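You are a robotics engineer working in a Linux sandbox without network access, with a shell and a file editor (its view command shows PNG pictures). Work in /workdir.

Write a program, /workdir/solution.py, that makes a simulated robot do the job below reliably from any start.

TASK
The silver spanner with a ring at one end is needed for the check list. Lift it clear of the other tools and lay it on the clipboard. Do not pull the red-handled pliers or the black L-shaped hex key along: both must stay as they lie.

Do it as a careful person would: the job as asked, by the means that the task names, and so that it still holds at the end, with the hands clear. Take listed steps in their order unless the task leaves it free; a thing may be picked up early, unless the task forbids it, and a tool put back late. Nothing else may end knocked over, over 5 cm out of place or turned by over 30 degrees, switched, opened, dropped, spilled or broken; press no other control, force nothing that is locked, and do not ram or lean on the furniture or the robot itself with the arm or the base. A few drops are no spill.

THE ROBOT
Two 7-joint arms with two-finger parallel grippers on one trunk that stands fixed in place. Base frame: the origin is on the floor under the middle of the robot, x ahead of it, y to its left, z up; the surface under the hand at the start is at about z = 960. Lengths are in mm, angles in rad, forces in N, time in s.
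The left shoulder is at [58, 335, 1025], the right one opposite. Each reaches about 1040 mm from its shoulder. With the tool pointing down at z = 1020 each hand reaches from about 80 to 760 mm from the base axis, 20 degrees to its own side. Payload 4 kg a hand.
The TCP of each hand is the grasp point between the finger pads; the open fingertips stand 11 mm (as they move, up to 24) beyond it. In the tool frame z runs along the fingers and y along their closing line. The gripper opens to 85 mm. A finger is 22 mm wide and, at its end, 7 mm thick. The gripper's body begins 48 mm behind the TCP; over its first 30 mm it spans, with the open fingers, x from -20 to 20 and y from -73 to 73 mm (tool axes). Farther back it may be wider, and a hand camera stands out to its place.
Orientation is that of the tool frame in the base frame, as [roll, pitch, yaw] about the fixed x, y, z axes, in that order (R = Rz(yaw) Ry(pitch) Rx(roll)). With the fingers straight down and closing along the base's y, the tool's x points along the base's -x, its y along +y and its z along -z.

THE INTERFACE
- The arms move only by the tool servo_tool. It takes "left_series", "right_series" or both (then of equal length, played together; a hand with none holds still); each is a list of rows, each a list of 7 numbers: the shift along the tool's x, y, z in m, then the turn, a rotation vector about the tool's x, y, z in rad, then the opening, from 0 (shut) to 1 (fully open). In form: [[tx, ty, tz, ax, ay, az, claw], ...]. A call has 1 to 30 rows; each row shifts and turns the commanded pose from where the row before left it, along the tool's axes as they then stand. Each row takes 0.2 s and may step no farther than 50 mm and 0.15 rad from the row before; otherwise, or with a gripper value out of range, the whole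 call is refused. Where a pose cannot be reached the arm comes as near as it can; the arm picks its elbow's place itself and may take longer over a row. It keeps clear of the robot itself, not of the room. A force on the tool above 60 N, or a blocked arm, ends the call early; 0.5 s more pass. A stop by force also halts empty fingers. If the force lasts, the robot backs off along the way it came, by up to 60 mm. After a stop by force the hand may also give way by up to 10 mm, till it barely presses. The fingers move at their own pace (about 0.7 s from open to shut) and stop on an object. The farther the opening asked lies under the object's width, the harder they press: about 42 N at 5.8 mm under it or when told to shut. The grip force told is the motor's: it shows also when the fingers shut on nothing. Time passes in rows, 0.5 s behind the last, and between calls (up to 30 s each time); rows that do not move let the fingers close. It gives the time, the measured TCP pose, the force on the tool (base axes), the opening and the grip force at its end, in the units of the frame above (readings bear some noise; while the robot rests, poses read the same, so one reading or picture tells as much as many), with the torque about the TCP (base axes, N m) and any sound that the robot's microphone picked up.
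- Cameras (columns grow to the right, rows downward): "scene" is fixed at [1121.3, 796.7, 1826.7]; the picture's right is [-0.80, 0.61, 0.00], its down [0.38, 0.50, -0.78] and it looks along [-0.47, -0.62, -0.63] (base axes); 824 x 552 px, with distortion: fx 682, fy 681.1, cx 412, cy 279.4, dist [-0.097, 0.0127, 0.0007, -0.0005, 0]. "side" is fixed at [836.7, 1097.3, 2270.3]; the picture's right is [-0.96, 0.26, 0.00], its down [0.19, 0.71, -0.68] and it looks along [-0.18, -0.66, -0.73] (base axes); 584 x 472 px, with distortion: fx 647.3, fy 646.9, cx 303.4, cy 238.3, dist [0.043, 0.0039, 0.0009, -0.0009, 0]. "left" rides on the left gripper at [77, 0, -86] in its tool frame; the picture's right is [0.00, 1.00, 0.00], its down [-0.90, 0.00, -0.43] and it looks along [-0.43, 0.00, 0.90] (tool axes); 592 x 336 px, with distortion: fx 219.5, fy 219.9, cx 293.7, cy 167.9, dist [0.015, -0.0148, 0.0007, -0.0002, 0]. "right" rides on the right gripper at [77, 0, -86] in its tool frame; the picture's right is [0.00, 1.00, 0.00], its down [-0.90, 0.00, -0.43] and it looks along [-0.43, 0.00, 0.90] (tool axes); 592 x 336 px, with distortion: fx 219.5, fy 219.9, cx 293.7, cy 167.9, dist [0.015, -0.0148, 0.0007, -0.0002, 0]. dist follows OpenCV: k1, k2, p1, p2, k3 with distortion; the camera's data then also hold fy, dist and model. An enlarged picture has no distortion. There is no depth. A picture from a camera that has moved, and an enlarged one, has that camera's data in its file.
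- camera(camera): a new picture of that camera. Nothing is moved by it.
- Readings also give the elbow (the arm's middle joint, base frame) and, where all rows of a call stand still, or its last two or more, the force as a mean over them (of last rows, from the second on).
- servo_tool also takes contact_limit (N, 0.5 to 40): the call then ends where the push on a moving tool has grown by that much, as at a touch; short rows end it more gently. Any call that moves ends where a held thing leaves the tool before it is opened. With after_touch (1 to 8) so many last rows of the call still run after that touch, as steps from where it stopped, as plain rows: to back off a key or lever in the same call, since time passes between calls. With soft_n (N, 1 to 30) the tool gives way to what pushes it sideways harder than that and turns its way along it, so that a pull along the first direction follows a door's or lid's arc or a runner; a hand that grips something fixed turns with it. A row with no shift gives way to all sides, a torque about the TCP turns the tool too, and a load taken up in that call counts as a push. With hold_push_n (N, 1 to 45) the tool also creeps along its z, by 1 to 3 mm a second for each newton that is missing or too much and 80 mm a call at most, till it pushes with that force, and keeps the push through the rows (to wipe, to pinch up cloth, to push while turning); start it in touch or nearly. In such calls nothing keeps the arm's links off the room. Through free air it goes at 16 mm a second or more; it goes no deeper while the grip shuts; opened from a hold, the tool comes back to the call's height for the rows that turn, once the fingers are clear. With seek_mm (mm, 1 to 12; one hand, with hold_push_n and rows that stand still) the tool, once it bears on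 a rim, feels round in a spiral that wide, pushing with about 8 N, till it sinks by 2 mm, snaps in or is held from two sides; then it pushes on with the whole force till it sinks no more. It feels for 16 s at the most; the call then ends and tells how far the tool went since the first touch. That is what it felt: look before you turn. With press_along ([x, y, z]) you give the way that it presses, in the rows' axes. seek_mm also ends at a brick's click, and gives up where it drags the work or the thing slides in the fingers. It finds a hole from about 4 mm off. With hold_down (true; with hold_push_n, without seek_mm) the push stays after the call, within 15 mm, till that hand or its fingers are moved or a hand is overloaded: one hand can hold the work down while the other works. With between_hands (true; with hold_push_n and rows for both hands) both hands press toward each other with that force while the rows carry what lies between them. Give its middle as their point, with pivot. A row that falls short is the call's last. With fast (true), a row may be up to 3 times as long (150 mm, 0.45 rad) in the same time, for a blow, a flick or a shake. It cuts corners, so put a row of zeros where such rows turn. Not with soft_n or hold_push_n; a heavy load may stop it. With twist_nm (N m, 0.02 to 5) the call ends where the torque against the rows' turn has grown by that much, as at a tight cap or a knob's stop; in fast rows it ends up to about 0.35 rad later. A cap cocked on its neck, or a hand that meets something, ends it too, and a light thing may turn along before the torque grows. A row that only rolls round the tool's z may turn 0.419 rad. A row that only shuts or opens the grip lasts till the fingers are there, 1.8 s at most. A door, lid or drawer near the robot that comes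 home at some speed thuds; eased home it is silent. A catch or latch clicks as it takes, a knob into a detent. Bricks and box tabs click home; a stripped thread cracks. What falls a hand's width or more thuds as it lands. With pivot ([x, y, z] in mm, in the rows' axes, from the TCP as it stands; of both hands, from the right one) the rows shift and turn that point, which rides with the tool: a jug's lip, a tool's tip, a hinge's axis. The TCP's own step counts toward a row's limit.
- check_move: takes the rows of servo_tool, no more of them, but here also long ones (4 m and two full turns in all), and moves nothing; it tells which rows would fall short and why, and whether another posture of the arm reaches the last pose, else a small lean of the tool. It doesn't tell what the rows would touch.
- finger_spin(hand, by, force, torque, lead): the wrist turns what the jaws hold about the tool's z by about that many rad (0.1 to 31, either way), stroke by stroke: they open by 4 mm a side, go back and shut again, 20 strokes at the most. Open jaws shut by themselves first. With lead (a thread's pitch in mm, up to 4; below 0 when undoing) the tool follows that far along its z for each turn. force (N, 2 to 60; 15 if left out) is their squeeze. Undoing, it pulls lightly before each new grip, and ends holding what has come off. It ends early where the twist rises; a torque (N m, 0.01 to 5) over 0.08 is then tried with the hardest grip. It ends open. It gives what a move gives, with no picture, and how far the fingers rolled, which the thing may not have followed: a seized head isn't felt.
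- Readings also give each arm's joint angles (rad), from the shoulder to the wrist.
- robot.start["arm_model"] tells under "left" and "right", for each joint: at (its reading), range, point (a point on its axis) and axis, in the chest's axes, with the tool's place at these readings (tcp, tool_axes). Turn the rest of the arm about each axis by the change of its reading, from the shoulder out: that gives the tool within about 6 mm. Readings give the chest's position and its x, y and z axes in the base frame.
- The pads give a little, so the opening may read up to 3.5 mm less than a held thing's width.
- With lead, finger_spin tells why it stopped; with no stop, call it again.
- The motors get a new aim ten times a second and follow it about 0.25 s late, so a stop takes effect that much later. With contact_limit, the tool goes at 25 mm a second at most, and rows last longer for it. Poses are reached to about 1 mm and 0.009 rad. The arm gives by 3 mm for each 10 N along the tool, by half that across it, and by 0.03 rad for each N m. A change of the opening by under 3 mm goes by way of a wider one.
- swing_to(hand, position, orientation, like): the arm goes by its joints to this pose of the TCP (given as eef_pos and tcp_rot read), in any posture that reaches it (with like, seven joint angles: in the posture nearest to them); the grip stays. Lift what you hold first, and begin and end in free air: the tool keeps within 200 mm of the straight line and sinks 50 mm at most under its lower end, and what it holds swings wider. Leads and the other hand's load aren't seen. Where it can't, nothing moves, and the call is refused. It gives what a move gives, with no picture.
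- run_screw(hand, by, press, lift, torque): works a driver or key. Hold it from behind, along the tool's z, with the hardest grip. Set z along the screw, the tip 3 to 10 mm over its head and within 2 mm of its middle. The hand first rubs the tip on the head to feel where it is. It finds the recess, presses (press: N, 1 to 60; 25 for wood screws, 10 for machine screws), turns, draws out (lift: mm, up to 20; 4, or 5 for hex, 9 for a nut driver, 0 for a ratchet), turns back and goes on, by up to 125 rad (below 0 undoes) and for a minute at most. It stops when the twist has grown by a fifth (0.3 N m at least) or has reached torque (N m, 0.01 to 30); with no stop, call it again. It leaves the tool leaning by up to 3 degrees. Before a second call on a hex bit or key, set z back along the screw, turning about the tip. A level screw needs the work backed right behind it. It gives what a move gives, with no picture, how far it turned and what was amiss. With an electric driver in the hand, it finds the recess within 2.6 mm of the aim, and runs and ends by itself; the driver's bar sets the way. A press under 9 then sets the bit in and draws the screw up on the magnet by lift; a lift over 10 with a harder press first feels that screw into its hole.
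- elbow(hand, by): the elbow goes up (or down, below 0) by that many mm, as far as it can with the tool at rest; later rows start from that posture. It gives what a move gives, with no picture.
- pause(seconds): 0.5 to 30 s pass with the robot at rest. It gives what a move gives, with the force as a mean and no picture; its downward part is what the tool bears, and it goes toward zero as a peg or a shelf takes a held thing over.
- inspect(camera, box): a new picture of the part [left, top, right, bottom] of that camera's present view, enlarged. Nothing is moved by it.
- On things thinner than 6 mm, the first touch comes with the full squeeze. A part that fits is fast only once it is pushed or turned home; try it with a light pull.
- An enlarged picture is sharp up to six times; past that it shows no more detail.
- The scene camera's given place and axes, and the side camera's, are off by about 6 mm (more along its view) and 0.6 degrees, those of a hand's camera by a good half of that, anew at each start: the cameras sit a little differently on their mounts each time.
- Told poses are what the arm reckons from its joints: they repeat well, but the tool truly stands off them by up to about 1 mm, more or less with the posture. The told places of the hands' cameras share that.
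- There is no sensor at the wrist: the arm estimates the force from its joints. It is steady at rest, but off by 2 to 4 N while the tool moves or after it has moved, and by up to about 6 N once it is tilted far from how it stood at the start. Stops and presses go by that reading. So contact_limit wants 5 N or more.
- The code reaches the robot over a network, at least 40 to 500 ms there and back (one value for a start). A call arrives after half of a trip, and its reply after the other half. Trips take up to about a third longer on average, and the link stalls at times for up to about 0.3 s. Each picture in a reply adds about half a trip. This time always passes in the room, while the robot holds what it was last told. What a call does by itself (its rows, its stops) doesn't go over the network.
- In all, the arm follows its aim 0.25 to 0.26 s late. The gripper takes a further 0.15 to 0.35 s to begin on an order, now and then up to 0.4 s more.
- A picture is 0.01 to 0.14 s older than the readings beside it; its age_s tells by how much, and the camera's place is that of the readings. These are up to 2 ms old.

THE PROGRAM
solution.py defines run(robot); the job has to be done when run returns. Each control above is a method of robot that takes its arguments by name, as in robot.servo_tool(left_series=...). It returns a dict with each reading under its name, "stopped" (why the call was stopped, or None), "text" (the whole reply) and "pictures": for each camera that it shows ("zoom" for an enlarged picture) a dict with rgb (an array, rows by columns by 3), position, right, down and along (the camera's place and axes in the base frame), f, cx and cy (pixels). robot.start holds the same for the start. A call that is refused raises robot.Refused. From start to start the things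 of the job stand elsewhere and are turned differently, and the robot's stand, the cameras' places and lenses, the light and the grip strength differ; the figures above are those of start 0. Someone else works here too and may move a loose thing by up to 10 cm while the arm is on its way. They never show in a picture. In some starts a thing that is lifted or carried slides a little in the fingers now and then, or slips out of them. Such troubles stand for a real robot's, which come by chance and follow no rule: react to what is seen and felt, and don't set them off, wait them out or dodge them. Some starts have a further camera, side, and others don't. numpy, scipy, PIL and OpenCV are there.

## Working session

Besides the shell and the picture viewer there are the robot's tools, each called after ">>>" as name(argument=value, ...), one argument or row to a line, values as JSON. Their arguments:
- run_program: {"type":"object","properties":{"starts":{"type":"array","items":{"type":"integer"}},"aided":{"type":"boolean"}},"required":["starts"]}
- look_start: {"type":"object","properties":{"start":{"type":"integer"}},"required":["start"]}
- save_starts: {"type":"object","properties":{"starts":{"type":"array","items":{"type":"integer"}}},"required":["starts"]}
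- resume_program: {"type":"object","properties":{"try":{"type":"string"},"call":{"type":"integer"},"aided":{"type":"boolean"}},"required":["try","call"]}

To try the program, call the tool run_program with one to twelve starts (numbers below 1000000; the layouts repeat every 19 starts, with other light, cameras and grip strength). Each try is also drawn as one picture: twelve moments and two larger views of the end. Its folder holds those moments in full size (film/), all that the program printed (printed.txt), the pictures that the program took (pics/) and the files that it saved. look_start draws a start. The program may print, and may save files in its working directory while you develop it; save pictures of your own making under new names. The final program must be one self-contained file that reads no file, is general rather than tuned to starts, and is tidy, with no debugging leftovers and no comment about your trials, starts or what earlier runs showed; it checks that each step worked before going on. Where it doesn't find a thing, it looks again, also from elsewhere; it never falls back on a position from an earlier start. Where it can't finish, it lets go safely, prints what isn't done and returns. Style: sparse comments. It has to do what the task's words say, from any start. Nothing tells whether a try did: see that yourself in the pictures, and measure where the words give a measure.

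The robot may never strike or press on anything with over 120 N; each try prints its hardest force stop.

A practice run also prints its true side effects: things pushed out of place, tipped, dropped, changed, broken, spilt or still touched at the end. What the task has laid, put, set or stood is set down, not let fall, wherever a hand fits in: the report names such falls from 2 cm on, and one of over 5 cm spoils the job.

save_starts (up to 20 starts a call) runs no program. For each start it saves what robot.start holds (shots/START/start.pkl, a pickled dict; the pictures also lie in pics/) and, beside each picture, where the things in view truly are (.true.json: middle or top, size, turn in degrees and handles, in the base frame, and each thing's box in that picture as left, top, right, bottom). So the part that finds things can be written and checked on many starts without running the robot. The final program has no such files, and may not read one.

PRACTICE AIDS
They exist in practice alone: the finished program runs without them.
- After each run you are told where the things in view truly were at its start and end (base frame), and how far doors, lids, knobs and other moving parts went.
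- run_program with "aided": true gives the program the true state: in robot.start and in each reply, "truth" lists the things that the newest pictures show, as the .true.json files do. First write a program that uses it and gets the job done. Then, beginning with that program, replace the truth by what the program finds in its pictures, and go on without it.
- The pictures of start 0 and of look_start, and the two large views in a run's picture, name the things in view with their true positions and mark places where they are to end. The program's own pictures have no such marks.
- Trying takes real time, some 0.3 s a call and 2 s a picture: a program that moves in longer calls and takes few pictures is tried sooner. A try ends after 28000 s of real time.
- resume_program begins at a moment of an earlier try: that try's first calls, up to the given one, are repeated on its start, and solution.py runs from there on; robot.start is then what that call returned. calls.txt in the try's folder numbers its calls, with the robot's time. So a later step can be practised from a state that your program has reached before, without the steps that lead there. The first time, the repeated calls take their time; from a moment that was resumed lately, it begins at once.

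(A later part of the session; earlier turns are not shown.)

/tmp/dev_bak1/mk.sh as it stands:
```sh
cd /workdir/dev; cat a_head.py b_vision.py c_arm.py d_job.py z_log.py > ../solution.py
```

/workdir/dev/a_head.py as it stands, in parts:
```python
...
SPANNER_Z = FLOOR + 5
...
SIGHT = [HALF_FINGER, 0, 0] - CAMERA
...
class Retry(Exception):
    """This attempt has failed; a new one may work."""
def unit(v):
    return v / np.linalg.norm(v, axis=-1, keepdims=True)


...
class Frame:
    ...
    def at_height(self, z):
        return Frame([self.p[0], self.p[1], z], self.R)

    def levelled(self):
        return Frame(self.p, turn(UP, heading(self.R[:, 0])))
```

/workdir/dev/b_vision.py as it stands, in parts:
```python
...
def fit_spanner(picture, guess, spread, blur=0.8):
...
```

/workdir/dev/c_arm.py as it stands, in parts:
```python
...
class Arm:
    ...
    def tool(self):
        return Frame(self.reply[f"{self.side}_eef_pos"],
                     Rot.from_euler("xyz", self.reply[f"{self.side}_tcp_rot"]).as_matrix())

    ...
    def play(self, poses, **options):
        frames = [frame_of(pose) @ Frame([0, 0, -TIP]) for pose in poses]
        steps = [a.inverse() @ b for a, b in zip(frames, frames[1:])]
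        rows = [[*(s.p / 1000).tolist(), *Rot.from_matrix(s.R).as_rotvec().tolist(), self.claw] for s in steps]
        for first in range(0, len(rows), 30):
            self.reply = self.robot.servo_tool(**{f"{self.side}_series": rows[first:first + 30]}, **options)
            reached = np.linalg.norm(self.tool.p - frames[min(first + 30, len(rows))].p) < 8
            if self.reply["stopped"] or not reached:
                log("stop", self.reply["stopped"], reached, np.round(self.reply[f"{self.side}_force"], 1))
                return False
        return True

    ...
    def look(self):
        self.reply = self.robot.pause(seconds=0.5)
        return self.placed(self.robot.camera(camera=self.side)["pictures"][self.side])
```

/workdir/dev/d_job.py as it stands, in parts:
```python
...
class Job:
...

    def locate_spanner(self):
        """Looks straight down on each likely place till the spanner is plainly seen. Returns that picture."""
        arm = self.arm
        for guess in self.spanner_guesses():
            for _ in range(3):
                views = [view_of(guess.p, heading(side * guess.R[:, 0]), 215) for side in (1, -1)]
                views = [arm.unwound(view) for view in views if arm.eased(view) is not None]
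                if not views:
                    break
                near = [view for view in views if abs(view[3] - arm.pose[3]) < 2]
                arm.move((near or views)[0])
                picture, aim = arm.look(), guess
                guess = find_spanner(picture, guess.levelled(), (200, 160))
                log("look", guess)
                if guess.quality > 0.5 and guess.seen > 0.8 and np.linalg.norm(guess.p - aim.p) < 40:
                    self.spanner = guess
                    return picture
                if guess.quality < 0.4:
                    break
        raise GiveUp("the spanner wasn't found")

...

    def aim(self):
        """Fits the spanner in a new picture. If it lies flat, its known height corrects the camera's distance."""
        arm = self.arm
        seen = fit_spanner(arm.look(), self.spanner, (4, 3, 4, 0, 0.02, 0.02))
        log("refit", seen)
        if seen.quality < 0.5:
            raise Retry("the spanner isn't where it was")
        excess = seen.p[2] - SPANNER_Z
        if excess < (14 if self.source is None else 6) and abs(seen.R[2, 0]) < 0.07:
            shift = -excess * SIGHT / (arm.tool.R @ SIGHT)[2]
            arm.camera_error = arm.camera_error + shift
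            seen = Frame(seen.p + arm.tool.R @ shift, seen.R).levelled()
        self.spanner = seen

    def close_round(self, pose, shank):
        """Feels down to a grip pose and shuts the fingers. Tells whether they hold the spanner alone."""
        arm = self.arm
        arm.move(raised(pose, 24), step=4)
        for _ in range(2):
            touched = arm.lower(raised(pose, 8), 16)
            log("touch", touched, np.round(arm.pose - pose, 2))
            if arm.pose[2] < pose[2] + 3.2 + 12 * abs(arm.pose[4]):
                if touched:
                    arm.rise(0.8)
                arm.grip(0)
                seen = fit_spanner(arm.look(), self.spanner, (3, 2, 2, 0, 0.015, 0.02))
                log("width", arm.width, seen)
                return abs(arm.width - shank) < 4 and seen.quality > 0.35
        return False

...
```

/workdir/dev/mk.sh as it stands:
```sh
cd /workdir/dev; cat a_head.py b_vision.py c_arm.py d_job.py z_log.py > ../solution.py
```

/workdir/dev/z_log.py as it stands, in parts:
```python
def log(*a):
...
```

>>> run_program(
  starts=[11,12,13,6,8,0],
)

```text
start 11: the program ran to its end; ended at 86 s after 50 calls; force stops 0; side effects: none; picture: runs/012_start11/film.png
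truly, at the start (base frame, mm): spanner middle [491.0, 4.0, 968.0], turned -135.0 degrees; clipboard middle [750.0, 206.0, 969.0], turned -122.0 degrees; pliers middle [516.0, -23.0, 972.0], turned -135.0 degrees; hex key middle [459.0, 36.0, 966.0], turned -135.0 degrees; blue carry tray middle [491.0, 4.0, 972.0], turned -135.0 degrees; top tool cabinet drawer middle [531.0, 176.0, 872.0], slid to 0.0 (shut 0.0, open 375.0); green parts bin middle [575.0, -94.0, 1413.0], turned -135.0 degrees; second tool cabinet drawer middle [531.0, 176.0, 779.0], slid to 0.0 (shut 0.0, open 375.0)
truly, at the end (base frame, mm): spanner middle [746.0, 219.0, 968.0], turned -90.0 degrees; clipboard middle [750.0, 206.0, 969.0], turned -122.0 degrees; pliers middle [516.0, -23.0, 972.0], turned -135.0 degrees; hex key middle [459.0, 36.0, 966.0], turned -135.0 degrees; blue carry tray middle [491.0, 4.0, 972.0], turned -135.0 degrees; top tool cabinet drawer middle [531.0, 176.0, 872.0], slid to 0.0 (shut 0.0, open 375.0); second tool cabinet drawer middle [531.0, 176.0, 779.0], slid to 0.0 (shut 0.0, open 375.0); green parts bin middle [575.0, -94.0, 1413.0], turned -135.0 degrees; black parts bin middle [730.0, 62.0, 1413.0], turned -135.0 degrees
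truly, parts that move: top tool cabinet drawer slides from 0 (shut) to 375 (open) mm: 0 at the start, 0 to 0 on the way, 0 at the end; second tool cabinet drawer slides from 0 (shut) to 375 (open) mm: 0 at the start, 0 to 0 on the way, 0 at the end; third tool cabinet drawer slides from 0 (shut) to 375 (open) mm: 0 at the start, 0 to 0 on the way, 0 at the end; fourth tool cabinet drawer slides from 0 (shut) to 375 (open) mm: 0 at the start, 0 to 0 on the way, 0 at the end
The spanner lies on the clipboard.

start 12: the program ran to its end; ended at 96 s after 51 calls; force stops 0; side effects: none; picture: runs/012_start12/film.png
truly, at the start (base frame, mm): spanner middle [399.0, 166.0, 968.0], turned -135.0 degrees; clipboard middle [673.0, 347.0, 969.0], turned 135.0 degrees; pliers middle [425.0, 139.0, 972.0], turned -135.0 degrees; hex key middle [368.0, 198.0, 966.0], turned -135.0 degrees; blue carry tray middle [400.0, 166.0, 972.0], turned -135.0 degrees; green parts bin middle [575.0, -23.0, 1413.0], turned -135.0 degrees; top tool cabinet drawer middle [531.0, 247.0, 872.0], slid to 0.0 (shut 0.0, open 375.0); blue barrel cap middle [734.0, 96.0, 1369.0], turned 135.0 degrees
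truly, at the end (base frame, mm): spanner middle [676.0, 346.0, 968.0], turned -135.0 degrees; clipboard middle [673.0, 347.0, 969.0], turned 135.0 degrees; pliers middle [425.0, 139.0, 972.0], turned -135.0 degrees; hex key middle [368.0, 198.0, 966.0], turned -135.0 degrees; blue carry tray middle [400.0, 166.0, 972.0], turned -135.0 degrees; top tool cabinet drawer middle [531.0, 247.0, 872.0], slid to 0.0 (shut 0.0, open 375.0)
truly, parts that move: top tool cabinet drawer slides from 0 (shut) to 375 (open) mm: 0 at the start, 0 to 0 on the way, 0 at the end; second tool cabinet drawer slides from 0 (shut) to 375 (open) mm: 0 at the start, 0 to 0 on the way, 0 at the end; third tool cabinet drawer slides from 0 (shut) to 375 (open) mm: 0 at the start, 0 to 0 on the way, 0 at the end; fourth tool cabinet drawer slides from 0 (shut) to 375 (open) mm: 0 at the start, 0 to 0 on the way, 0 at the end
The spanner lies on the clipboard.

start 13: the program ran to its end; ended at 182 s after 92 calls; force stops 0; side effects: none; picture: runs/012_start13/film.png
truly, at the start (base frame, mm): spanner middle [486.0, 8.0, 968.0], turned -135.0 degrees; clipboard middle [654.0, 207.0, 969.0], turned 40.0 degrees; pliers middle [512.0, -18.0, 972.0], turned -135.0 degrees; hex key middle [455.0, 40.0, 966.0], turned -135.0 degrees; blue carry tray middle [487.0, 8.0, 972.0], turned -135.0 degrees; green parts bin middle [575.0, -94.0, 1413.0], turned -135.0 degrees; top tool cabinet drawer middle [531.0, 176.0, 872.0], slid to 0.0 (shut 0.0, open 375.0); second tool cabinet drawer middle [531.0, 176.0, 779.0], slid to 0.0 (shut 0.0, open 375.0); black parts bin middle [730.0, 62.0, 1413.0], turned -135.0 degrees
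truly, at the end (base frame, mm): spanner middle [660.0, 202.0, 968.0], turned -120.0 degrees; clipboard middle [654.0, 207.0, 969.0], turned 40.0 degrees; pliers middle [512.0, -18.0, 972.0], turned -135.0 degrees; hex key middle [455.0, 40.0, 966.0], turned -135.0 degrees; top tool cabinet drawer middle [531.0, 176.0, 872.0], slid to 0.0 (shut 0.0, open 375.0); blue carry tray middle [487.0, 8.0, 972.0], turned -135.0 degrees; green parts bin middle [575.0, -94.0, 1413.0], turned -135.0 degrees; second tool cabinet drawer middle [531.0, 176.0, 779.0], slid to 0.0 (shut 0.0, open 375.0)
truly, parts that move: top tool cabinet drawer slides from 0 (shut) to 375 (open) mm: 0 at the start, 0 to 0 on the way, 0 at the end; second tool cabinet drawer slides from 0 (shut) to 375 (open) mm: 0 at the start, 0 to 0 on the way, 0 at the end; third tool cabinet drawer slides from 0 (shut) to 375 (open) mm: 0 at the start, 0 to 0 on the way, 0 at the end; fourth tool cabinet drawer slides from 0 (shut) to 375 (open) mm: 0 at the start, 0 to 0 on the way, 0 at the end
Trying again: stopped in row 6 (left hand): the held thing left the tool; the commanded pose is now the measured one.
Trying again: the spanner slipped out of the fingers.
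The spanner lies on the clipboard.

start 6: the program ran to its end; ended at 88 s after 50 calls; force stops 0; side effects: none; picture: runs/012_start6/film.png
truly, at the start (base frame, mm): spanner middle [376.0, 8.0, 968.0], turned -135.0 degrees; clipboard middle [653.0, 182.0, 969.0], turned -35.0 degrees; pliers middle [402.0, -18.0, 972.0], turned -135.0 degrees; hex key middle [344.0, 40.0, 966.0], turned -135.0 degrees; blue carry tray middle [376.0, 8.0, 972.0], turned -135.0 degrees; top tool cabinet drawer middle [531.0, 176.0, 872.0], slid to 0.0 (shut 0.0, open 375.0); green parts bin middle [575.0, -94.0, 1413.0], turned -135.0 degrees; second tool cabinet drawer middle [531.0, 176.0, 779.0], slid to 0.0 (shut 0.0, open 375.0); blue barrel cap middle [696.0, 63.0, 1369.0], turned 135.0 degrees; black parts bin middle [730.0, 62.0, 1413.0], turned -135.0 degrees
truly, at the end (base frame, mm): spanner middle [642.0, 187.0, 968.0], turned -151.0 degrees; clipboard middle [653.0, 182.0, 969.0], turned -35.0 degrees; pliers middle [402.0, -18.0, 972.0], turned -135.0 degrees; hex key middle [344.0, 40.0, 966.0], turned -135.0 degrees; blue carry tray middle [376.0, 8.0, 972.0], turned -135.0 degrees; top tool cabinet drawer middle [531.0, 176.0, 872.0], slid to 0.0 (shut 0.0, open 375.0); blue barrel cap middle [696.0, 63.0, 1369.0], turned 135.0 degrees; second tool cabinet drawer middle [531.0, 176.0, 779.0], slid to 0.0 (shut 0.0, open 375.0); green parts bin middle [575.0, -94.0, 1413.0], turned -135.0 degrees; black parts bin middle [730.0, 62.0, 1413.0], turned -135.0 degrees
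truly, parts that move: top tool cabinet drawer slides from 0 (shut) to 375 (open) mm: 0 at the start, 0 to 0 on the way, 0 at the end; second tool cabinet drawer slides from 0 (shut) to 375 (open) mm: 0 at the start, 0 to 0 on the way, 0 at the end; third tool cabinet drawer slides from 0 (shut) to 375 (open) mm: 0 at the start, 0 to 0 on the way, 0 at the end; fourth tool cabinet drawer slides from 0 (shut) to 375 (open) mm: 0 at the start, 0 to 0 on the way, 0 at the end
The spanner lies on the clipboard.

start 8: the program ran to its end; ended at 94 s after 51 calls; force stops 0; side effects: none; picture: runs/012_start8/film.png
truly, at the start (base frame, mm): spanner middle [403.0, 92.0, 968.0], turned -135.0 degrees; clipboard middle [658.0, 226.0, 969.0], turned -128.0 degrees; pliers middle [428.0, 65.0, 972.0], turned -135.0 degrees; hex key middle [371.0, 124.0, 966.0], turned -135.0 degrees; blue carry tray middle [403.0, 92.0, 972.0], turned -135.0 degrees; green parts bin middle [575.0, -94.0, 1413.0], turned -135.0 degrees; top tool cabinet drawer middle [531.0, 176.0, 872.0], slid to 0.0 (shut 0.0, open 375.0); blue barrel cap middle [734.0, 25.0, 1369.0], turned 135.0 degrees; second tool cabinet drawer middle [531.0, 176.0, 779.0], slid to 0.0 (shut 0.0, open 375.0); black parts bin middle [730.0, 62.0, 1413.0], turned -135.0 degrees
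truly, at the end (base frame, mm): spanner middle [660.0, 226.0, 968.0], turned -150.0 degrees; clipboard middle [658.0, 226.0, 969.0], turned -128.0 degrees; pliers middle [428.0, 65.0, 972.0], turned -135.0 degrees; hex key middle [371.0, 124.0, 966.0], turned -135.0 degrees; blue carry tray middle [403.0, 92.0, 972.0], turned -135.0 degrees; top tool cabinet drawer middle [531.0, 176.0, 872.0], slid to 0.0 (shut 0.0, open 375.0)
truly, parts that move: top tool cabinet drawer slides from 0 (shut) to 375 (open) mm: 0 at the start, 0 to 0 on the way, 0 at the end; second tool cabinet drawer slides from 0 (shut) to 375 (open) mm: 0 at the start, 0 to 0 on the way, 0 at the end; third tool cabinet drawer slides from 0 (shut) to 375 (open) mm: 0 at the start, 0 to 0 on the way, 0 at the end; fourth tool cabinet drawer slides from 0 (shut) to 375 (open) mm: 0 at the start, 0 to 0 on the way, 0 at the end
The spanner lies on the clipboard.

start 0: the program ran to its end; ended at 101 s after 51 calls; force stops 0; side effects: none; picture: runs/012_start0/film.png
truly, at the start (base frame, mm): spanner middle [473.0, 22.0, 968.0], turned -135.0 degrees; clipboard middle [675.0, 154.0, 969.0], turned -133.0 degrees; pliers middle [499.0, -5.0, 972.0], turned -135.0 degrees; hex key middle [441.0, 54.0, 966.0], turned -135.0 degrees; blue carry tray middle [473.0, 22.0, 972.0], turned -135.0 degrees; top tool cabinet drawer middle [531.0, 176.0, 872.0], slid to 0.0 (shut 0.0, open 375.0); green parts bin middle [575.0, -94.0, 1413.0], turned -135.0 degrees; second tool cabinet drawer middle [531.0, 176.0, 779.0], slid to 0.0 (shut 0.0, open 375.0); blue barrel cap middle [696.0, 63.0, 1369.0], turned 135.0 degrees; blue barrel cap middle [734.0, 25.0, 1369.0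], turned 135.0 degrees; black parts bin middle [730.0, 62.0, 1413.0], turned -135.0 degrees
truly, at the end (base frame, mm): spanner middle [667.0, 159.0, 968.0], turned -105.0 degrees; clipboard middle [675.0, 154.0, 969.0], turned -132.0 degrees; pliers middle [498.0, -5.0, 972.0], turned -135.0 degrees; hex key middle [441.0, 54.0, 966.0], turned -135.0 degrees; blue carry tray middle [473.0, 22.0, 972.0], turned -135.0 degrees; top tool cabinet drawer middle [531.0, 176.0, 872.0], slid to 0.0 (shut 0.0, open 375.0); blue barrel cap middle [696.0, 63.0, 1369.0], turned 135.0 degrees; second tool cabinet drawer middle [531.0, 176.0, 779.0], slid to 0.0 (shut 0.0, open 375.0); green parts bin middle [575.0, -94.0, 1413.0], turned -135.0 degrees; black parts bin middle [730.0, 62.0, 1413.0], turned -135.0 degrees; blue barrel cap middle [734.0, 25.0, 1369.0], turned 135.0 degrees
truly, parts that move: top tool cabinet drawer slides from 0 (shut) to 375 (open) mm: 0 at the start, 0 to 0 on the way, 0 at the end; second tool cabinet drawer slides from 0 (shut) to 375 (open) mm: 0 at the start, 0 to 0 on the way, 0 at the end; third tool cabinet drawer slides from 0 (shut) to 375 (open) mm: 0 at the start, 0 to 0 on the way, 0 at the end; fourth tool cabinet drawer slides from 0 (shut) to 375 (open) mm: 0 at the start, 0 to 0 on the way, 0 at the end
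The spanner lies on the clipboard.
```

```bash
cd /workdir/runs && grep -H fingers 012_*/log.txt | grep -v stop; for s in 13 0; do echo "=== $s"; cat 012_start$s/log.txt | cut -c1-230 | head -70; done
```

```text
012_start0/log.txt:fingers 1.9 -3.4 1.1 0.82
012_start11/log.txt:fingers 3 4 1.8 0.81
012_start12/log.txt:fingers -0.9 -0 -0.6 0.78
012_start13/log.txt:fingers -1.2 1 -0.7 0.76
012_start6/log.txt:fingers -0.7 2.2 -0.4 0.82
012_start8/log.txt:fingers -1.3 2.3 -0.8 0.7
=== 13
cabinet (598.1 106.9 960.0 y45.1 p0.00)
cabinet (600.1 106.6 960.0 y45.2 p0.00)
sheet (658.3 202.1 963.5 y-139.2 p0.00 e0.57 q0.84 s0.89)
fingers -1.2 1 -0.7 0.76
guess (487.8 8.2 965.9 y-135.0 p-0.05 e0.55 q0.75 s1.00)
look (486.8 7.4 964.1 y-135.8 p0.01 e0.56 q0.76 s1.00)
plan 1 0 0.52 place 30.0
refit (485.9 6.6 961.5 y-135.7 p0.02 e0.40 q0.77 s0.70)
refit (485.2 7.9 970.1 y-135.8 p0.01 e0.31 q0.72 s0.60)
stop stopped in row 20 (left hand): the force on the tool changed by as much as was asked; the commanded pose now lies on the row's line, as far along as the tool got False -1.7 -0.3 1.1
touch True 0.04 -0.57 0.56 -0 -0 0
width 14.4 (483.9 9.3 968.5 y-133.7 p0.00 e0.15 q0.58 s0.39)
stop stopped in row 6 (left hand): the held thing left the tool; the commanded pose is now the measured one True -1.6 0.4 -1.2
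look (485.7 6.3 969.1 y-135.9 p0.01 e0.55 q0.75 s1.00)
plan 1 0.02 0.52 place 32.0
refit (485.6 6.1 966.9 y-135.8 p0.02 e0.37 q0.75 s0.67)
refit (484.9 5.9 966.8 y-135.6 p0.01 e0.32 q0.73 s0.60)
stop stopped in row 20 (left hand): the force on the tool changed by as much as was asked; the commanded pose now lies on the row's line, as far along as the tool got False -3.2 1.6 2
touch True 0.42 -0.65 0.7 0 -0 -0
width 14.4 (484.0 7.5 969.2 y-133.8 p0.01 e0.14 q0.56 s0.38)
look (484.7 2.2 971.5 y-136.0 p0.01 e0.55 q0.75 s1.00)
plan 1 0 0.61 place 38.0
refit (484.2 2.8 972.1 y-135.8 p0.01 e0.32 q0.73 s0.60)
refit (484.6 0.6 963.7 y-136.3 p0.01 e0.23 q0.62 s0.55)
stop stopped in row 20 (left hand): the force on the tool changed by as much as was asked; the commanded pose now lies on the row's line, as far along as the tool got False -0.9 0 1.8
touch True 0.12 0.27 0.71 -0 0 -0
width 14.8 (483.1 3.0 969.2 y-134.4 p0.01 e0.10 q0.49 s0.35)
held 14.8 (485.3 0.9 1007.6 y-136.1 p0.00) (485.6 1.1 1009.1 y-135.9 p0.01 e0.14 q0.65 s0.31) (486.8 2.0 1008.2 y-136.7 p0.09 e0.15 q0.68 s0.31)
lay 635.25 164.22 971.42 -2.12 0 0.61
held 14.8 (659.0 202.2 1009.8 y-121.1 p-0.00) (659.3 201.7 1012.5 y-121.1 p0.01 e0.13 q0.60 s0.32) (659.3 202.2 1011.0 y-121.1 p0.07 e0.13 q0.62 s0.32)
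sheet (649.2 191.0 963.5 y-140.0 p0.00 e0.58 q0.78 s1.00)
stop stopped in row 30 (left hand): the force on the tool changed by as much as was asked; the commanded pose now lies on the row's line, as far along as the tool got True -0.2 0.3 2.2
down True -0.01 -0.59 0.1 -0 0 -0 14.8
look (658.5 201.5 971.2 y-121.0 p0.03 e0.47 q0.67 s1.00)
check (661.4 191.6 963.5 y-139.3 p0.00 e0.35 q0.67 s0.75)
=== 0
cabinet (604.1 103.0 960.0 y44.9 p0.00)
cabinet (603.0 103.2 960.0 y45.0 p0.00)
sheet (665.4 158.5 963.5 y48.1 p0.00 e0.43 q0.83 s0.68)
fingers 1.9 -3.4 1.1 0.82
guess (473.2 20.6 965.8 y-135.5 p-0.03 e0.54 q0.74 s1.00)
look (472.4 21.7 967.9 y-135.6 p0.00 e0.53 q0.73 s1.00)
plan 1 0.02 0.44 place 30.0
refit (472.1 22.0 968.0 y-135.5 p0.01 e0.49 q0.79 s0.82)
refit (471.5 22.1 963.8 y-135.2 p0.02 e0.38 q0.77 s0.66)
stop stopped in row 20 (left hand): the force on the tool changed by as much as was asked; the commanded pose now lies on the row's line, as far along as the tool got False 1 0.6 1.5
touch True 0.43 0.02 0.24 -0 0 0
width 14.4 (472.4 21.2 970.4 y-136.5 p0.01 e0.19 q0.66 s0.41)
held 14.4 (471.7 21.6 1007.8 y-135.2 p-0.00) (472.6 21.7 1010.0 y-135.9 p0.01 e0.21 q0.71 s0.40) (472.5 21.5 1004.4 y-136.4 p0.14 e0.22 q0.73 s0.41)
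lay 656.24 125.58 969.59 -1.84 0 0.44
held 14.4 (665.2 158.9 1008.6 y-105.2 p0.00) (666.3 157.9 1007.9 y-106.0 p0.01 e0.19 q0.66 s0.42) (666.1 157.4 999.9 y-106.3 p0.17 e0.21 q0.68 s0.43)
sheet (675.7 146.3 963.5 y47.7 p0.00 e0.43 q0.63 s1.00)
stop stopped in row 7 (left hand): the force on the tool changed by as much as was asked; the commanded pose now lies on the row's line, as far along as the tool got False 1.5 0.2 0.2
down True 0.21 -0.82 -0.17 -0 0.01 -0.01 14.4
look (666.8 158.4 971.2 y-105.3 p0.01 e0.44 q0.64 s1.00)
check (669.5 155.0 963.5 y47.3 p0.00 e0.35 q0.69 s0.72)
```

View /workdir/runs/012_start13/film.png

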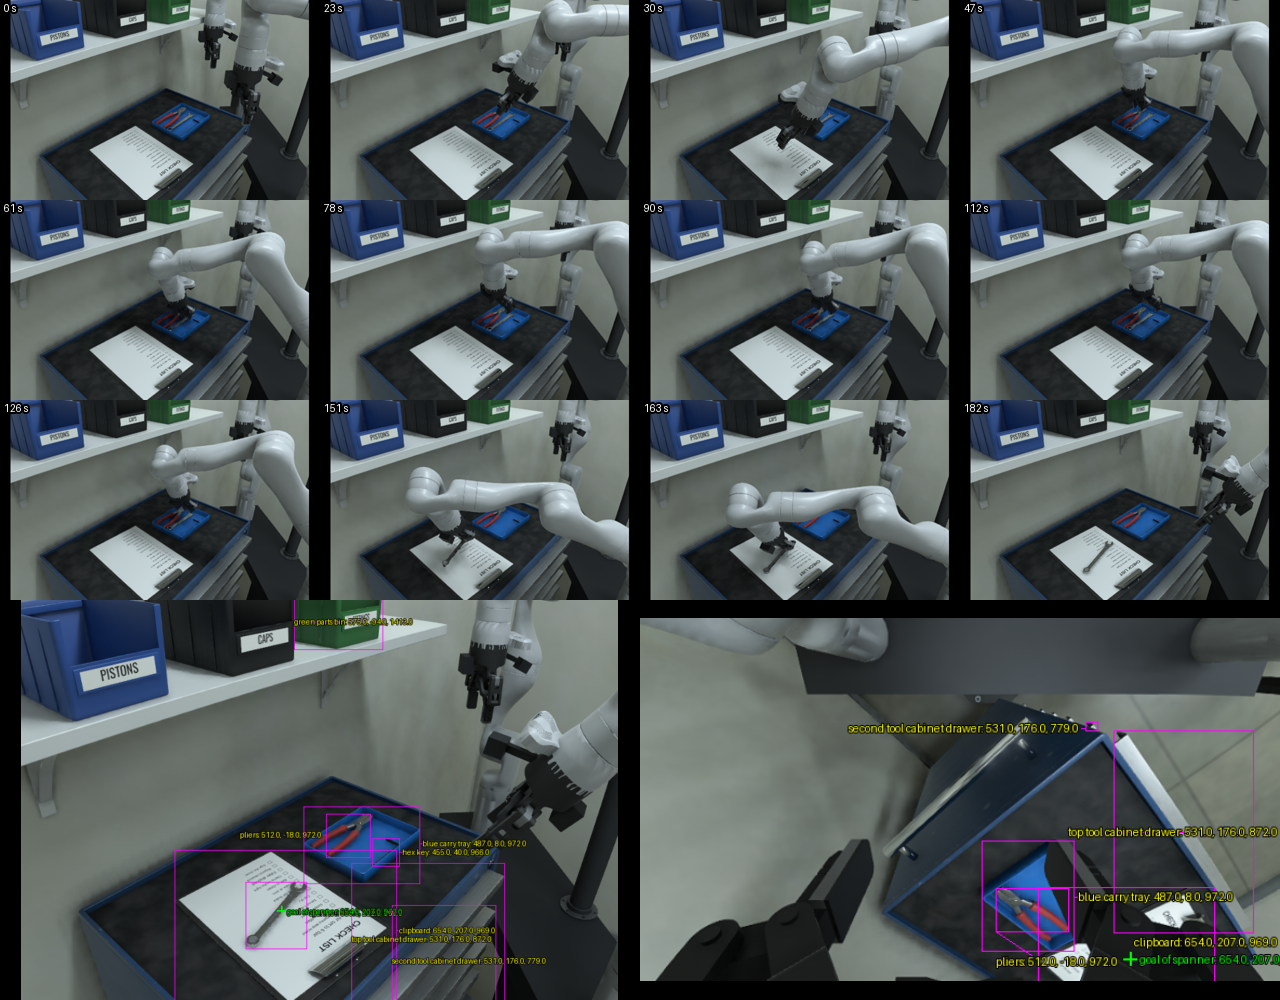

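```bash
cd /workdir/dev && python3 - <<'E'
s=open('d_job.py').read()
a=s.index("    def aim(self):")
b=s.index("    def close_round(")
s=s[:a]+'''    def aim(self):
        seen = fit_spanner(self.arm.look(), self.spanner, (5, 3, 0, 0, 0, 0.02))
        log("refit", seen)
        if seen.quality < 0.45:
            raise Retry("the spanner isn't where it was")
        self.spanner = seen

'''+s[b:]
s=s.replace('''                    self.spanner = guess
                    return picture
''','''                    self.spanner = self.settled(guess)
                    return picture
''')
s=s.replace('''    def locate_spanner(self):''','''    def settled(self, spanner):
        """A spanner seen nearly flat lies flat. Until it's moved, its height tells the camera's distance."""
        excess, unmoved = spanner.p[2] - SPANNER_Z, self.source is None
        if excess > (14 if unmoved else 6) or abs(spanner.R[2, 0]) > 0.07:
            return spanner
        if unmoved:
            self.arm.camera_error += excess * unit(SIGHT)
        return spanner.at_height(SPANNER_Z).levelled()

    def locate_spanner(self):''')
open('d_job.py','w').write(s)
s=open('c_arm.py').read()
s=s.replace('''        for first in range(0, len(rows), 30):
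            self.reply = self.robot.servo_tool(**{f"{self.side}_series": rows[first:first + 30]}, **options)
            reached = np.linalg.norm(self.tool.p - frames[min(first + 30, len(rows))].p) < 8
''','''        for end in range(len(rows), 0, -30)[::-1]:
            self.reply = self.robot.servo_tool(**{f"{self.side}_series": rows[max(end - 30, 0):end]}, **options)
            reached = np.linalg.norm(self.tool.p - frames[end].p) < 8
''')
s=s.replace('''log("stop", self.reply["stopped"], reached''','''log("stop", str(self.reply["stopped"])[:75], len(rows), reached''')
open('c_arm.py','w').write(s)
E
sh mk.sh; cd ..; python3 -c "import solution"
```

```text
(no output)
```

>>> run_program(
  starts=[14,15,16,18,19,20,21,22,23,32],
)

```text
start 14: the program ran to its end; ended at 100 s after 56 calls; force stops 0; side effects: none; picture: runs/013_start14/film.png
truly, at the start (base frame, mm): spanner middle [416.0, 49.0, 968.0], turned -135.0 degrees; clipboard middle [705.0, 183.0, 969.0], turned -116.0 degrees; pliers middle [442.0, 22.0, 972.0], turned -135.0 degrees; hex key middle [385.0, 81.0, 966.0], turned -135.0 degrees; blue carry tray middle [417.0, 49.0, 972.0], turned -135.0 degrees; top tool cabinet drawer middle [567.0, 211.0, 872.0], slid to 0.0 (shut 0.0, open 375.0); green parts bin middle [610.0, -59.0, 1413.0], turned -135.0 degrees; blue barrel cap middle [731.0, 99.0, 1369.0], turned 135.0 degrees; second tool cabinet drawer middle [567.0, 211.0, 779.0], slid to 0.0 (shut 0.0, open 375.0)
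truly, at the end (base frame, mm): spanner middle [689.0, 196.0, 968.0], turned -135.0 degrees; clipboard middle [705.0, 183.0, 969.0], turned -116.0 degrees; pliers middle [442.0, 22.0, 972.0], turned -135.0 degrees; hex key middle [385.0, 81.0, 966.0], turned -135.0 degrees; blue carry tray middle [417.0, 49.0, 972.0], turned -135.0 degrees; top tool cabinet drawer middle [567.0, 211.0, 872.0], slid to 0.0 (shut 0.0, open 375.0); blue barrel cap middle [731.0, 99.0, 1369.0], turned 135.0 degrees; second tool cabinet drawer middle [567.0, 211.0, 779.0], slid to 0.0 (shut 0.0, open 375.0); green parts bin middle [610.0, -59.0, 1413.0], turned -135.0 degrees
truly, parts that move: top tool cabinet drawer slides from 0 (shut) to 375 (open) mm: 0 at the start, 0 to 0 on the way, 0 at the end; second tool cabinet drawer slides from 0 (shut) to 375 (open) mm: 0 at the start, 0 to 0 on the way, 0 at the end; third tool cabinet drawer slides from 0 (shut) to 375 (open) mm: 0 at the start, 0 to 0 on the way, 0 at the end; fourth tool cabinet drawer slides from 0 (shut) to 375 (open) mm: 0 at the start, 0 to 0 on the way, 0 at the end
The spanner lies on the clipboard.

start 15: the program ran to its end; ended at 98 s after 50 calls; force stops 0; side effects: none; picture: runs/013_start15/film.png
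truly, at the start (base frame, mm): spanner middle [389.0, 21.0, 968.0], turned -135.0 degrees; clipboard middle [673.0, 211.0, 969.0], turned 169.0 degrees; pliers middle [414.0, -6.0, 972.0], turned -135.0 degrees; hex key middle [357.0, 53.0, 966.0], turned -135.0 degrees; blue carry tray middle [389.0, 21.0, 972.0], turned -135.0 degrees; top tool cabinet drawer middle [531.0, 176.0, 872.0], slid to 0.0 (shut 0.0, open 375.0); blue barrel cap middle [696.0, 63.0, 1369.0], turned 135.0 degrees; second tool cabinet drawer middle [531.0, 176.0, 779.0], slid to 0.0 (shut 0.0, open 375.0); green parts bin middle [575.0, -94.0, 1413.0], turned -135.0 degrees; black parts bin middle [730.0, 62.0, 1413.0], turned -135.0 degrees
truly, at the end (base frame, mm): spanner middle [658.0, 215.0, 968.0], turned -151.0 degrees; clipboard middle [673.0, 211.0, 969.0], turned 169.0 degrees; pliers middle [414.0, -6.0, 972.0], turned -135.0 degrees; hex key middle [357.0, 53.0, 966.0], turned -135.0 degrees; blue carry tray middle [389.0, 21.0, 972.0], turned -135.0 degrees; top tool cabinet drawer middle [531.0, 176.0, 872.0], slid to 0.0 (shut 0.0, open 375.0); blue barrel cap middle [696.0, 63.0, 1369.0], turned 135.0 degrees; second tool cabinet drawer middle [531.0, 176.0, 779.0], slid to 0.0 (shut 0.0, open 375.0)
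truly, parts that move: top tool cabinet drawer slides from 0 (shut) to 375 (open) mm: 0 at the start, 0 to 0 on the way, 0 at the end; second tool cabinet drawer slides from 0 (shut) to 375 (open) mm: 0 at the start, 0 to 0 on the way, 0 at the end; third tool cabinet drawer slides from 0 (shut) to 375 (open) mm: 0 at the start, 0 to 0 on the way, 0 at the end; fourth tool cabinet drawer slides from 0 (shut) to 375 (open) mm: 0 at the start, 0 to 0 on the way, 0 at the end
The spanner lies on the clipboard.

start 16: the program ran to its end; ended at 89 s after 51 calls; force stops 0; side effects: none; picture: runs/013_start16/film.png
truly, at the start (base frame, mm): spanner middle [485.0, 10.0, 968.0], turned -135.0 degrees; clipboard middle [670.0, 249.0, 969.0], turned -140.0 degrees; pliers middle [511.0, -17.0, 972.0], turned -135.0 degrees; hex key middle [453.0, 42.0, 966.0], turned -135.0 degrees; blue carry tray middle [485.0, 10.0, 972.0], turned -135.0 degrees; green parts bin middle [575.0, -94.0, 1413.0], turned -135.0 degrees; top tool cabinet drawer middle [531.0, 176.0, 872.0], slid to 0.0 (shut 0.0, open 375.0); second tool cabinet drawer middle [531.0, 176.0, 779.0], slid to 0.0 (shut 0.0, open 375.0)
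truly, at the end (base frame, mm): spanner middle [674.0, 248.0, 968.0], turned -120.0 degrees; clipboard middle [670.0, 249.0, 969.0], turned -140.0 degrees; pliers middle [511.0, -17.0, 972.0], turned -135.0 degrees; hex key middle [453.0, 42.0, 966.0], turned -135.0 degrees; top tool cabinet drawer middle [531.0, 176.0, 872.0], slid to 0.0 (shut 0.0, open 375.0); blue carry tray middle [485.0, 10.0, 972.0], turned -135.0 degrees; second tool cabinet drawer middle [531.0, 176.0, 779.0], slid to 0.0 (shut 0.0, open 375.0)
truly, parts that move: top tool cabinet drawer slides from 0 (shut) to 375 (open) mm: 0 at the start, 0 to 0 on the way, 0 at the end; second tool cabinet drawer slides from 0 (shut) to 375 (open) mm: 0 at the start, 0 to 0 on the way, 0 at the end; third tool cabinet drawer slides from 0 (shut) to 375 (open) mm: 0 at the start, 0 to 0 on the way, 0 at the end; fourth tool cabinet drawer slides from 0 (shut) to 375 (open) mm: 0 at the start, 0 to 0 on the way, 0 at the end
The spanner lies on the clipboard.

start 18: the program ran to its end; ended at 134 s after 76 calls; force stops 0; side effects: none; picture: runs/013_start18/film.png
truly, at the start (base frame, mm): spanner middle [376.0, 8.0, 968.0], turned -135.0 degrees; clipboard middle [689.0, 232.0, 969.0], turned 135.0 degrees; pliers middle [402.0, -18.0, 972.0], turned -135.0 degrees; hex key middle [344.0, 40.0, 966.0], turned -135.0 degrees; blue carry tray middle [376.0, 8.0, 972.0], turned -135.0 degrees; top tool cabinet drawer middle [531.0, 176.0, 872.0], slid to 0.0 (shut 0.0, open 375.0); green parts bin middle [575.0, -94.0, 1413.0], turned -135.0 degrees; second tool cabinet drawer middle [531.0, 176.0, 779.0], slid to 0.0 (shut 0.0, open 375.0)
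truly, at the end (base frame, mm): spanner middle [695.0, 252.0, 968.0], turned -150.0 degrees; clipboard middle [689.0, 232.0, 969.0], turned 135.0 degrees; pliers middle [402.0, -19.0, 972.0], turned -135.0 degrees; hex key middle [344.0, 40.0, 966.0], turned -135.0 degrees; blue carry tray middle [377.0, 8.0, 972.0], turned -135.0 degrees; top tool cabinet drawer middle [531.0, 176.0, 872.0], slid to 0.0 (shut 0.0, open 375.0); second tool cabinet drawer middle [531.0, 176.0, 779.0], slid to 0.0 (shut 0.0, open 375.0); green parts bin middle [575.0, -94.0, 1413.0], turned -135.0 degrees
truly, parts that move: top tool cabinet drawer slides from 0 (shut) to 375 (open) mm: 0 at the start, 0 to 0 on the way, 0 at the end; second tool cabinet drawer slides from 0 (shut) to 375 (open) mm: 0 at the start, 0 to 0 on the way, 0 at the end; third tool cabinet drawer slides from 0 (shut) to 375 (open) mm: 0 at the start, 0 to 0 on the way, 0 at the end
Trying again: stopped in row 1 (left hand): the held thing left the tool; the commanded pose is now the measured one.
The spanner lies on the clipboard.

start 19: the program ran to its end; ended at 161 s after 103 calls; force stops 0; side effects: none; picture: runs/013_start19/film.png
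truly, at the start (base frame, mm): spanner middle [473.0, 22.0, 968.0], turned -135.0 degrees; clipboard middle [675.0, 154.0, 969.0], turned -133.0 degrees; pliers middle [499.0, -5.0, 972.0], turned -135.0 degrees; hex key middle [441.0, 54.0, 966.0], turned -135.0 degrees; blue carry tray middle [473.0, 22.0, 972.0], turned -135.0 degrees; top tool cabinet drawer middle [531.0, 176.0, 872.0], slid to 0.0 (shut 0.0, open 375.0); green parts bin middle [575.0, -94.0, 1413.0], turned -135.0 degrees; second tool cabinet drawer middle [531.0, 176.0, 779.0], slid to 0.0 (shut 0.0, open 375.0)
truly, at the end (base frame, mm): spanner middle [666.0, 155.0, 968.0], turned -135.0 degrees; clipboard middle [675.0, 154.0, 969.0], turned -133.0 degrees; pliers middle [498.0, -5.0, 972.0], turned -135.0 degrees; hex key middle [441.0, 54.0, 966.0], turned -135.0 degrees; blue carry tray middle [473.0, 22.0, 972.0], turned -135.0 degrees; top tool cabinet drawer middle [531.0, 176.0, 872.0], slid to 0.0 (shut 0.0, open 375.0); second tool cabinet drawer middle [531.0, 176.0, 779.0], slid to 0.0 (shut 0.0, open 375.0); green parts bin middle [575.0, -94.0, 1413.0], turned -135.0 degrees
truly, parts that move: top tool cabinet drawer slides from 0 (shut) to 375 (open) mm: 0 at the start, 0 to 0 on the way, 0 at the end; second tool cabinet drawer slides from 0 (shut) to 375 (open) mm: 0 at the start, 0 to 0 on the way, 0 at the end; third tool cabinet drawer slides from 0 (shut) to 375 (open) mm: 0 at the start, 0 to 0 on the way, 0 at the end; fourth tool cabinet drawer slides from 0 (shut) to 375 (open) mm: 0 at the start, 0 to 0 on the way, 0 at the end
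Trying again: stopped in row 9 (left hand): the held thing left the tool; the commanded pose is now the measured one.
Trying again: stopped in row 13 (left hand): the held thing left the tool; the commanded pose is now the measured one.
The spanner lies on the clipboard.

start 20: the program ran to its end; ended at 95 s after 51 calls; force stops 0; side effects: none; picture: runs/013_start20/film.png
truly, at the start (base frame, mm): spanner middle [465.0, 30.0, 968.0], turned -135.0 degrees; clipboard middle [668.0, 240.0, 969.0], turned -139.0 degrees; pliers middle [491.0, 3.0, 972.0], turned -135.0 degrees; hex key middle [433.0, 62.0, 966.0], turned -135.0 degrees; blue carry tray middle [466.0, 30.0, 972.0], turned -135.0 degrees; top tool cabinet drawer middle [531.0, 176.0, 872.0], slid to 0.0 (shut 0.0, open 375.0); green parts bin middle [575.0, -94.0, 1413.0], turned -135.0 degrees; second tool cabinet drawer middle [531.0, 176.0, 779.0], slid to 0.0 (shut 0.0, open 375.0)
truly, at the end (base frame, mm): spanner middle [673.0, 243.0, 968.0], turned -135.0 degrees; clipboard middle [668.0, 240.0, 969.0], turned -139.0 degrees; pliers middle [491.0, 3.0, 972.0], turned -135.0 degrees; hex key middle [433.0, 62.0, 966.0], turned -135.0 degrees; blue carry tray middle [466.0, 30.0, 972.0], turned -135.0 degrees; top tool cabinet drawer middle [531.0, 176.0, 872.0], slid to 0.0 (shut 0.0, open 375.0); second tool cabinet drawer middle [531.0, 176.0, 779.0], slid to 0.0 (shut 0.0, open 375.0); green parts bin middle [575.0, -94.0, 1413.0], turned -135.0 degrees
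truly, parts that move: top tool cabinet drawer slides from 0 (shut) to 375 (open) mm: 0 at the start, 0 to 0 on the way, 0 at the end; second tool cabinet drawer slides from 0 (shut) to 375 (open) mm: 0 at the start, 0 to 0 on the way, 0 at the end; third tool cabinet drawer slides from 0 (shut) to 375 (open) mm: 0 at the start, 0 to 0 on the way, 0 at the end; fourth tool cabinet drawer slides from 0 (shut) to 375 (open) mm: 0 at the start, 0 to 0 on the way, 0 at the end
The spanner lies on the clipboard.

start 21: the program ran to its end; ended at 303 s after 207 calls; force stops 0; side effects: spanner was let fall 4 cm into its place; picture: runs/013_start21/film.png
truly, at the start (base frame, mm): spanner middle [487.0, 8.0, 968.0], turned -135.0 degrees; clipboard middle [734.0, 235.0, 969.0], turned 33.0 degrees; pliers middle [513.0, -19.0, 972.0], turned -135.0 degrees; hex key middle [455.0, 40.0, 966.0], turned -135.0 degrees; blue carry tray middle [488.0, 8.0, 972.0], turned -135.0 degrees; green parts bin middle [575.0, -94.0, 1413.0], turned -135.0 degrees; top tool cabinet drawer middle [531.0, 176.0, 872.0], slid to 0.0 (shut 0.0, open 375.0); blue barrel cap middle [696.0, 63.0, 1369.0], turned 135.0 degrees; second tool cabinet drawer middle [531.0, 176.0, 779.0], slid to 0.0 (shut 0.0, open 375.0); blue barrel cap middle [734.0, 25.0, 1369.0], turned 135.0 degrees
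truly, at the end (base frame, mm): spanner middle [528.0, 38.0, 980.0], turned -134.0 degrees; clipboard middle [734.0, 235.0, 969.0], turned 33.0 degrees; pliers middle [513.0, -19.0, 972.0], turned -135.0 degrees; hex key middle [456.0, 39.0, 966.0], turned -135.0 degrees; blue carry tray middle [488.0, 7.0, 972.0], turned -135.0 degrees; top tool cabinet drawer middle [531.0, 176.0, 872.0], slid to 0.0 (shut 0.0, open 375.0); blue barrel cap middle [696.0, 63.0, 1369.0], turned 135.0 degrees; second tool cabinet drawer middle [531.0, 176.0, 779.0], slid to 0.0 (shut 0.0, open 375.0); green parts bin middle [575.0, -94.0, 1413.0], turned -135.0 degrees
truly, parts that move: top tool cabinet drawer slides from 0 (shut) to 375 (open) mm: 0 at the start, 0 to 0 on the way, 0 at the end; second tool cabinet drawer slides from 0 (shut) to 375 (open) mm: 0 at the start, 0 to 0 on the way, 0 at the end; third tool cabinet drawer slides from 0 (shut) to 375 (open) mm: 0 at the start, 0 to 0 on the way, 0 at the end; fourth tool cabinet drawer slides from 0 (shut) to 375 (open) mm: 0 at the start, 0 to 0 on the way, 0 at the end
Trying again: stopped in row 8 (left hand): the held thing left the tool; the commanded pose is now the measured one.
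Trying again: the spanner slipped out of the fingers.
Trying again: the spanner slipped out of the fingers.
Trying again: stopped in row 9 (left hand): the held thing left the tool; the commanded pose is now the measured one.
Trying again: the fingers didn't get round the spanner alone.
Trying again: the fingers didn't get round the spanner alone.
Trying again: the fingers didn't get round the spanner alone.
Trying again: the fingers didn't get round the spanner alone.
Trying again: the fingers didn't get round the spanner alone.
Trying again: the fingers didn't get round the spanner alone.
Not done, the spanner isn't known to lie on the clipboard: too many attempts failed.

start 22: the program ran to its end; ended at 102 s after 52 calls; force stops 0; side effects: none; picture: runs/013_start22/film.png
truly, at the start (base frame, mm): spanner middle [411.0, 84.0, 968.0], turned -135.0 degrees; clipboard middle [665.0, 254.0, 969.0], turned 135.0 degrees; pliers middle [436.0, 57.0, 972.0], turned -135.0 degrees; hex key middle [379.0, 116.0, 966.0], turned -135.0 degrees; blue carry tray middle [411.0, 84.0, 972.0], turned -135.0 degrees; push-in hose coupling middle [575.0, -134.0, 1368.0], turned 130.0 degrees; green parts bin middle [575.0, -94.0, 1413.0], turned -135.0 degrees; top tool cabinet drawer middle [531.0, 176.0, 872.0], slid to 0.0 (shut 0.0, open 375.0); blue barrel cap middle [734.0, 25.0, 1369.0], turned 135.0 degrees
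truly, at the end (base frame, mm): spanner middle [669.0, 256.0, 968.0], turned -135.0 degrees; clipboard middle [665.0, 254.0, 969.0], turned 135.0 degrees; pliers middle [436.0, 57.0, 972.0], turned -135.0 degrees; hex key middle [379.0, 116.0, 966.0], turned -135.0 degrees; blue carry tray middle [411.0, 84.0, 972.0], turned -135.0 degrees; top tool cabinet drawer middle [531.0, 176.0, 872.0], slid to 0.0 (shut 0.0, open 375.0); push-in hose coupling middle [575.0, -134.0, 1368.0], turned 130.0 degrees; green parts bin middle [575.0, -94.0, 1413.0], turned -135.0 degrees
truly, parts that move: top tool cabinet drawer slides from 0 (shut) to 375 (open) mm: 0 at the start, 0 to 0 on the way, 0 at the end; second tool cabinet drawer slides from 0 (shut) to 375 (open) mm: 0 at the start, 0 to 0 on the way, 0 at the end; third tool cabinet drawer slides from 0 (shut) to 375 (open) mm: 0 at the start, 0 to 0 on the way, 0 at the end; fourth tool cabinet drawer slides from 0 (shut) to 375 (open) mm: 0 at the start, 0 to 0 on the way, 0 at the end
The spanner lies on the clipboard.

start 23: the program ran to its end; ended at 102 s after 52 calls; force stops 0; side effects: none; picture: runs/013_start23/film.png
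truly, at the start (base frame, mm): spanner middle [768.0, -293.0, 968.0], turned -45.0 degrees; clipboard middle [642.0, 37.0, 969.0], turned -40.0 degrees; pliers middle [795.0, -267.0, 972.0], turned -45.0 degrees; hex key middle [736.0, -324.0, 966.0], turned -45.0 degrees; blue parts bin middle [631.0, 179.0, 1413.0], turned -45.0 degrees; blue barrel cap middle [792.0, 61.0, 1369.0], turned -135.0 degrees; top tool cabinet drawer middle [673.0, -176.0, 872.0], slid to 0.0 (shut 0.0, open 375.0); black parts bin middle [787.0, 23.0, 1413.0], turned -45.0 degrees
truly, at the end (base frame, mm): spanner middle [636.0, 33.0, 968.0], turned 0.0 degrees; clipboard middle [642.0, 37.0, 969.0], turned -40.0 degrees; pliers middle [795.0, -267.0, 972.0], turned -45.0 degrees; hex key middle [736.0, -324.0, 966.0], turned -45.0 degrees
truly, parts that move: top tool cabinet drawer slides from 0 (shut) to 375 (open) mm: 0 at the start, 0 to 0 on the way, 0 at the end; second tool cabinet drawer slides from 0 (shut) to 375 (open) mm: 0 at the start, 0 to 0 on the way, 0 at the end; third tool cabinet drawer slides from 0 (shut) to 375 (open) mm: 0 at the start, 0 to 0 on the way, 0 at the end; fourth tool cabinet drawer slides from 0 (shut) to 375 (open) mm: 0 at the start, 0 to 0 on the way, 0 at the end
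The spanner lies on the clipboard.

start 32: the program ran to its end; ended at 102 s after 51 calls; force stops 0; side effects: none; picture: runs/013_start32/film.png
truly, at the start (base frame, mm): spanner middle [486.0, 8.0, 968.0], turned -135.0 degrees; clipboard middle [654.0, 207.0, 969.0], turned 40.0 degrees; pliers middle [512.0, -18.0, 972.0], turned -135.0 degrees; hex key middle [455.0, 40.0, 966.0], turned -135.0 degrees; blue carry tray middle [487.0, 8.0, 972.0], turned -135.0 degrees; top tool cabinet drawer middle [531.0, 176.0, 872.0], slid to 0.0 (shut 0.0, open 375.0); green parts bin middle [575.0, -94.0, 1413.0], turned -135.0 degrees; second tool cabinet drawer middle [531.0, 176.0, 779.0], slid to 0.0 (shut 0.0, open 375.0); blue barrel cap middle [696.0, 63.0, 1369.0], turned 135.0 degrees; blue barrel cap middle [734.0, 25.0, 1369.0], turned 135.0 degrees
truly, at the end (base frame, mm): spanner middle [655.0, 206.0, 968.0], turned -120.0 degrees; clipboard middle [654.0, 207.0, 969.0], turned 40.0 degrees; pliers middle [512.0, -18.0, 972.0], turned -135.0 degrees; hex key middle [455.0, 40.0, 966.0], turned -135.0 degrees; blue carry tray middle [487.0, 8.0, 972.0], turned -135.0 degrees; top tool cabinet drawer middle [531.0, 176.0, 872.0], slid to 0.0 (shut 0.0, open 375.0); second tool cabinet drawer middle [531.0, 176.0, 779.0], slid to 0.0 (shut 0.0, open 375.0); blue barrel cap middle [696.0, 63.0, 1369.0], turned 135.0 degrees; green parts bin middle [575.0, -94.0, 1413.0], turned -135.0 degrees
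truly, parts that move: top tool cabinet drawer slides from 0 (shut) to 375 (open) mm: 0 at the start, 0 to 0 on the way, 0 at the end; second tool cabinet drawer slides from 0 (shut) to 375 (open) mm: 0 at the start, 0 to 0 on the way, 0 at the end; third tool cabinet drawer slides from 0 (shut) to 375 (open) mm: 0 at the start, 0 to 0 on the way, 0 at the end; fourth tool cabinet drawer slides from 0 (shut) to 375 (open) mm: 0 at the start, 0 to 0 on the way, 0 at the end
The spanner lies on the clipboard.
```

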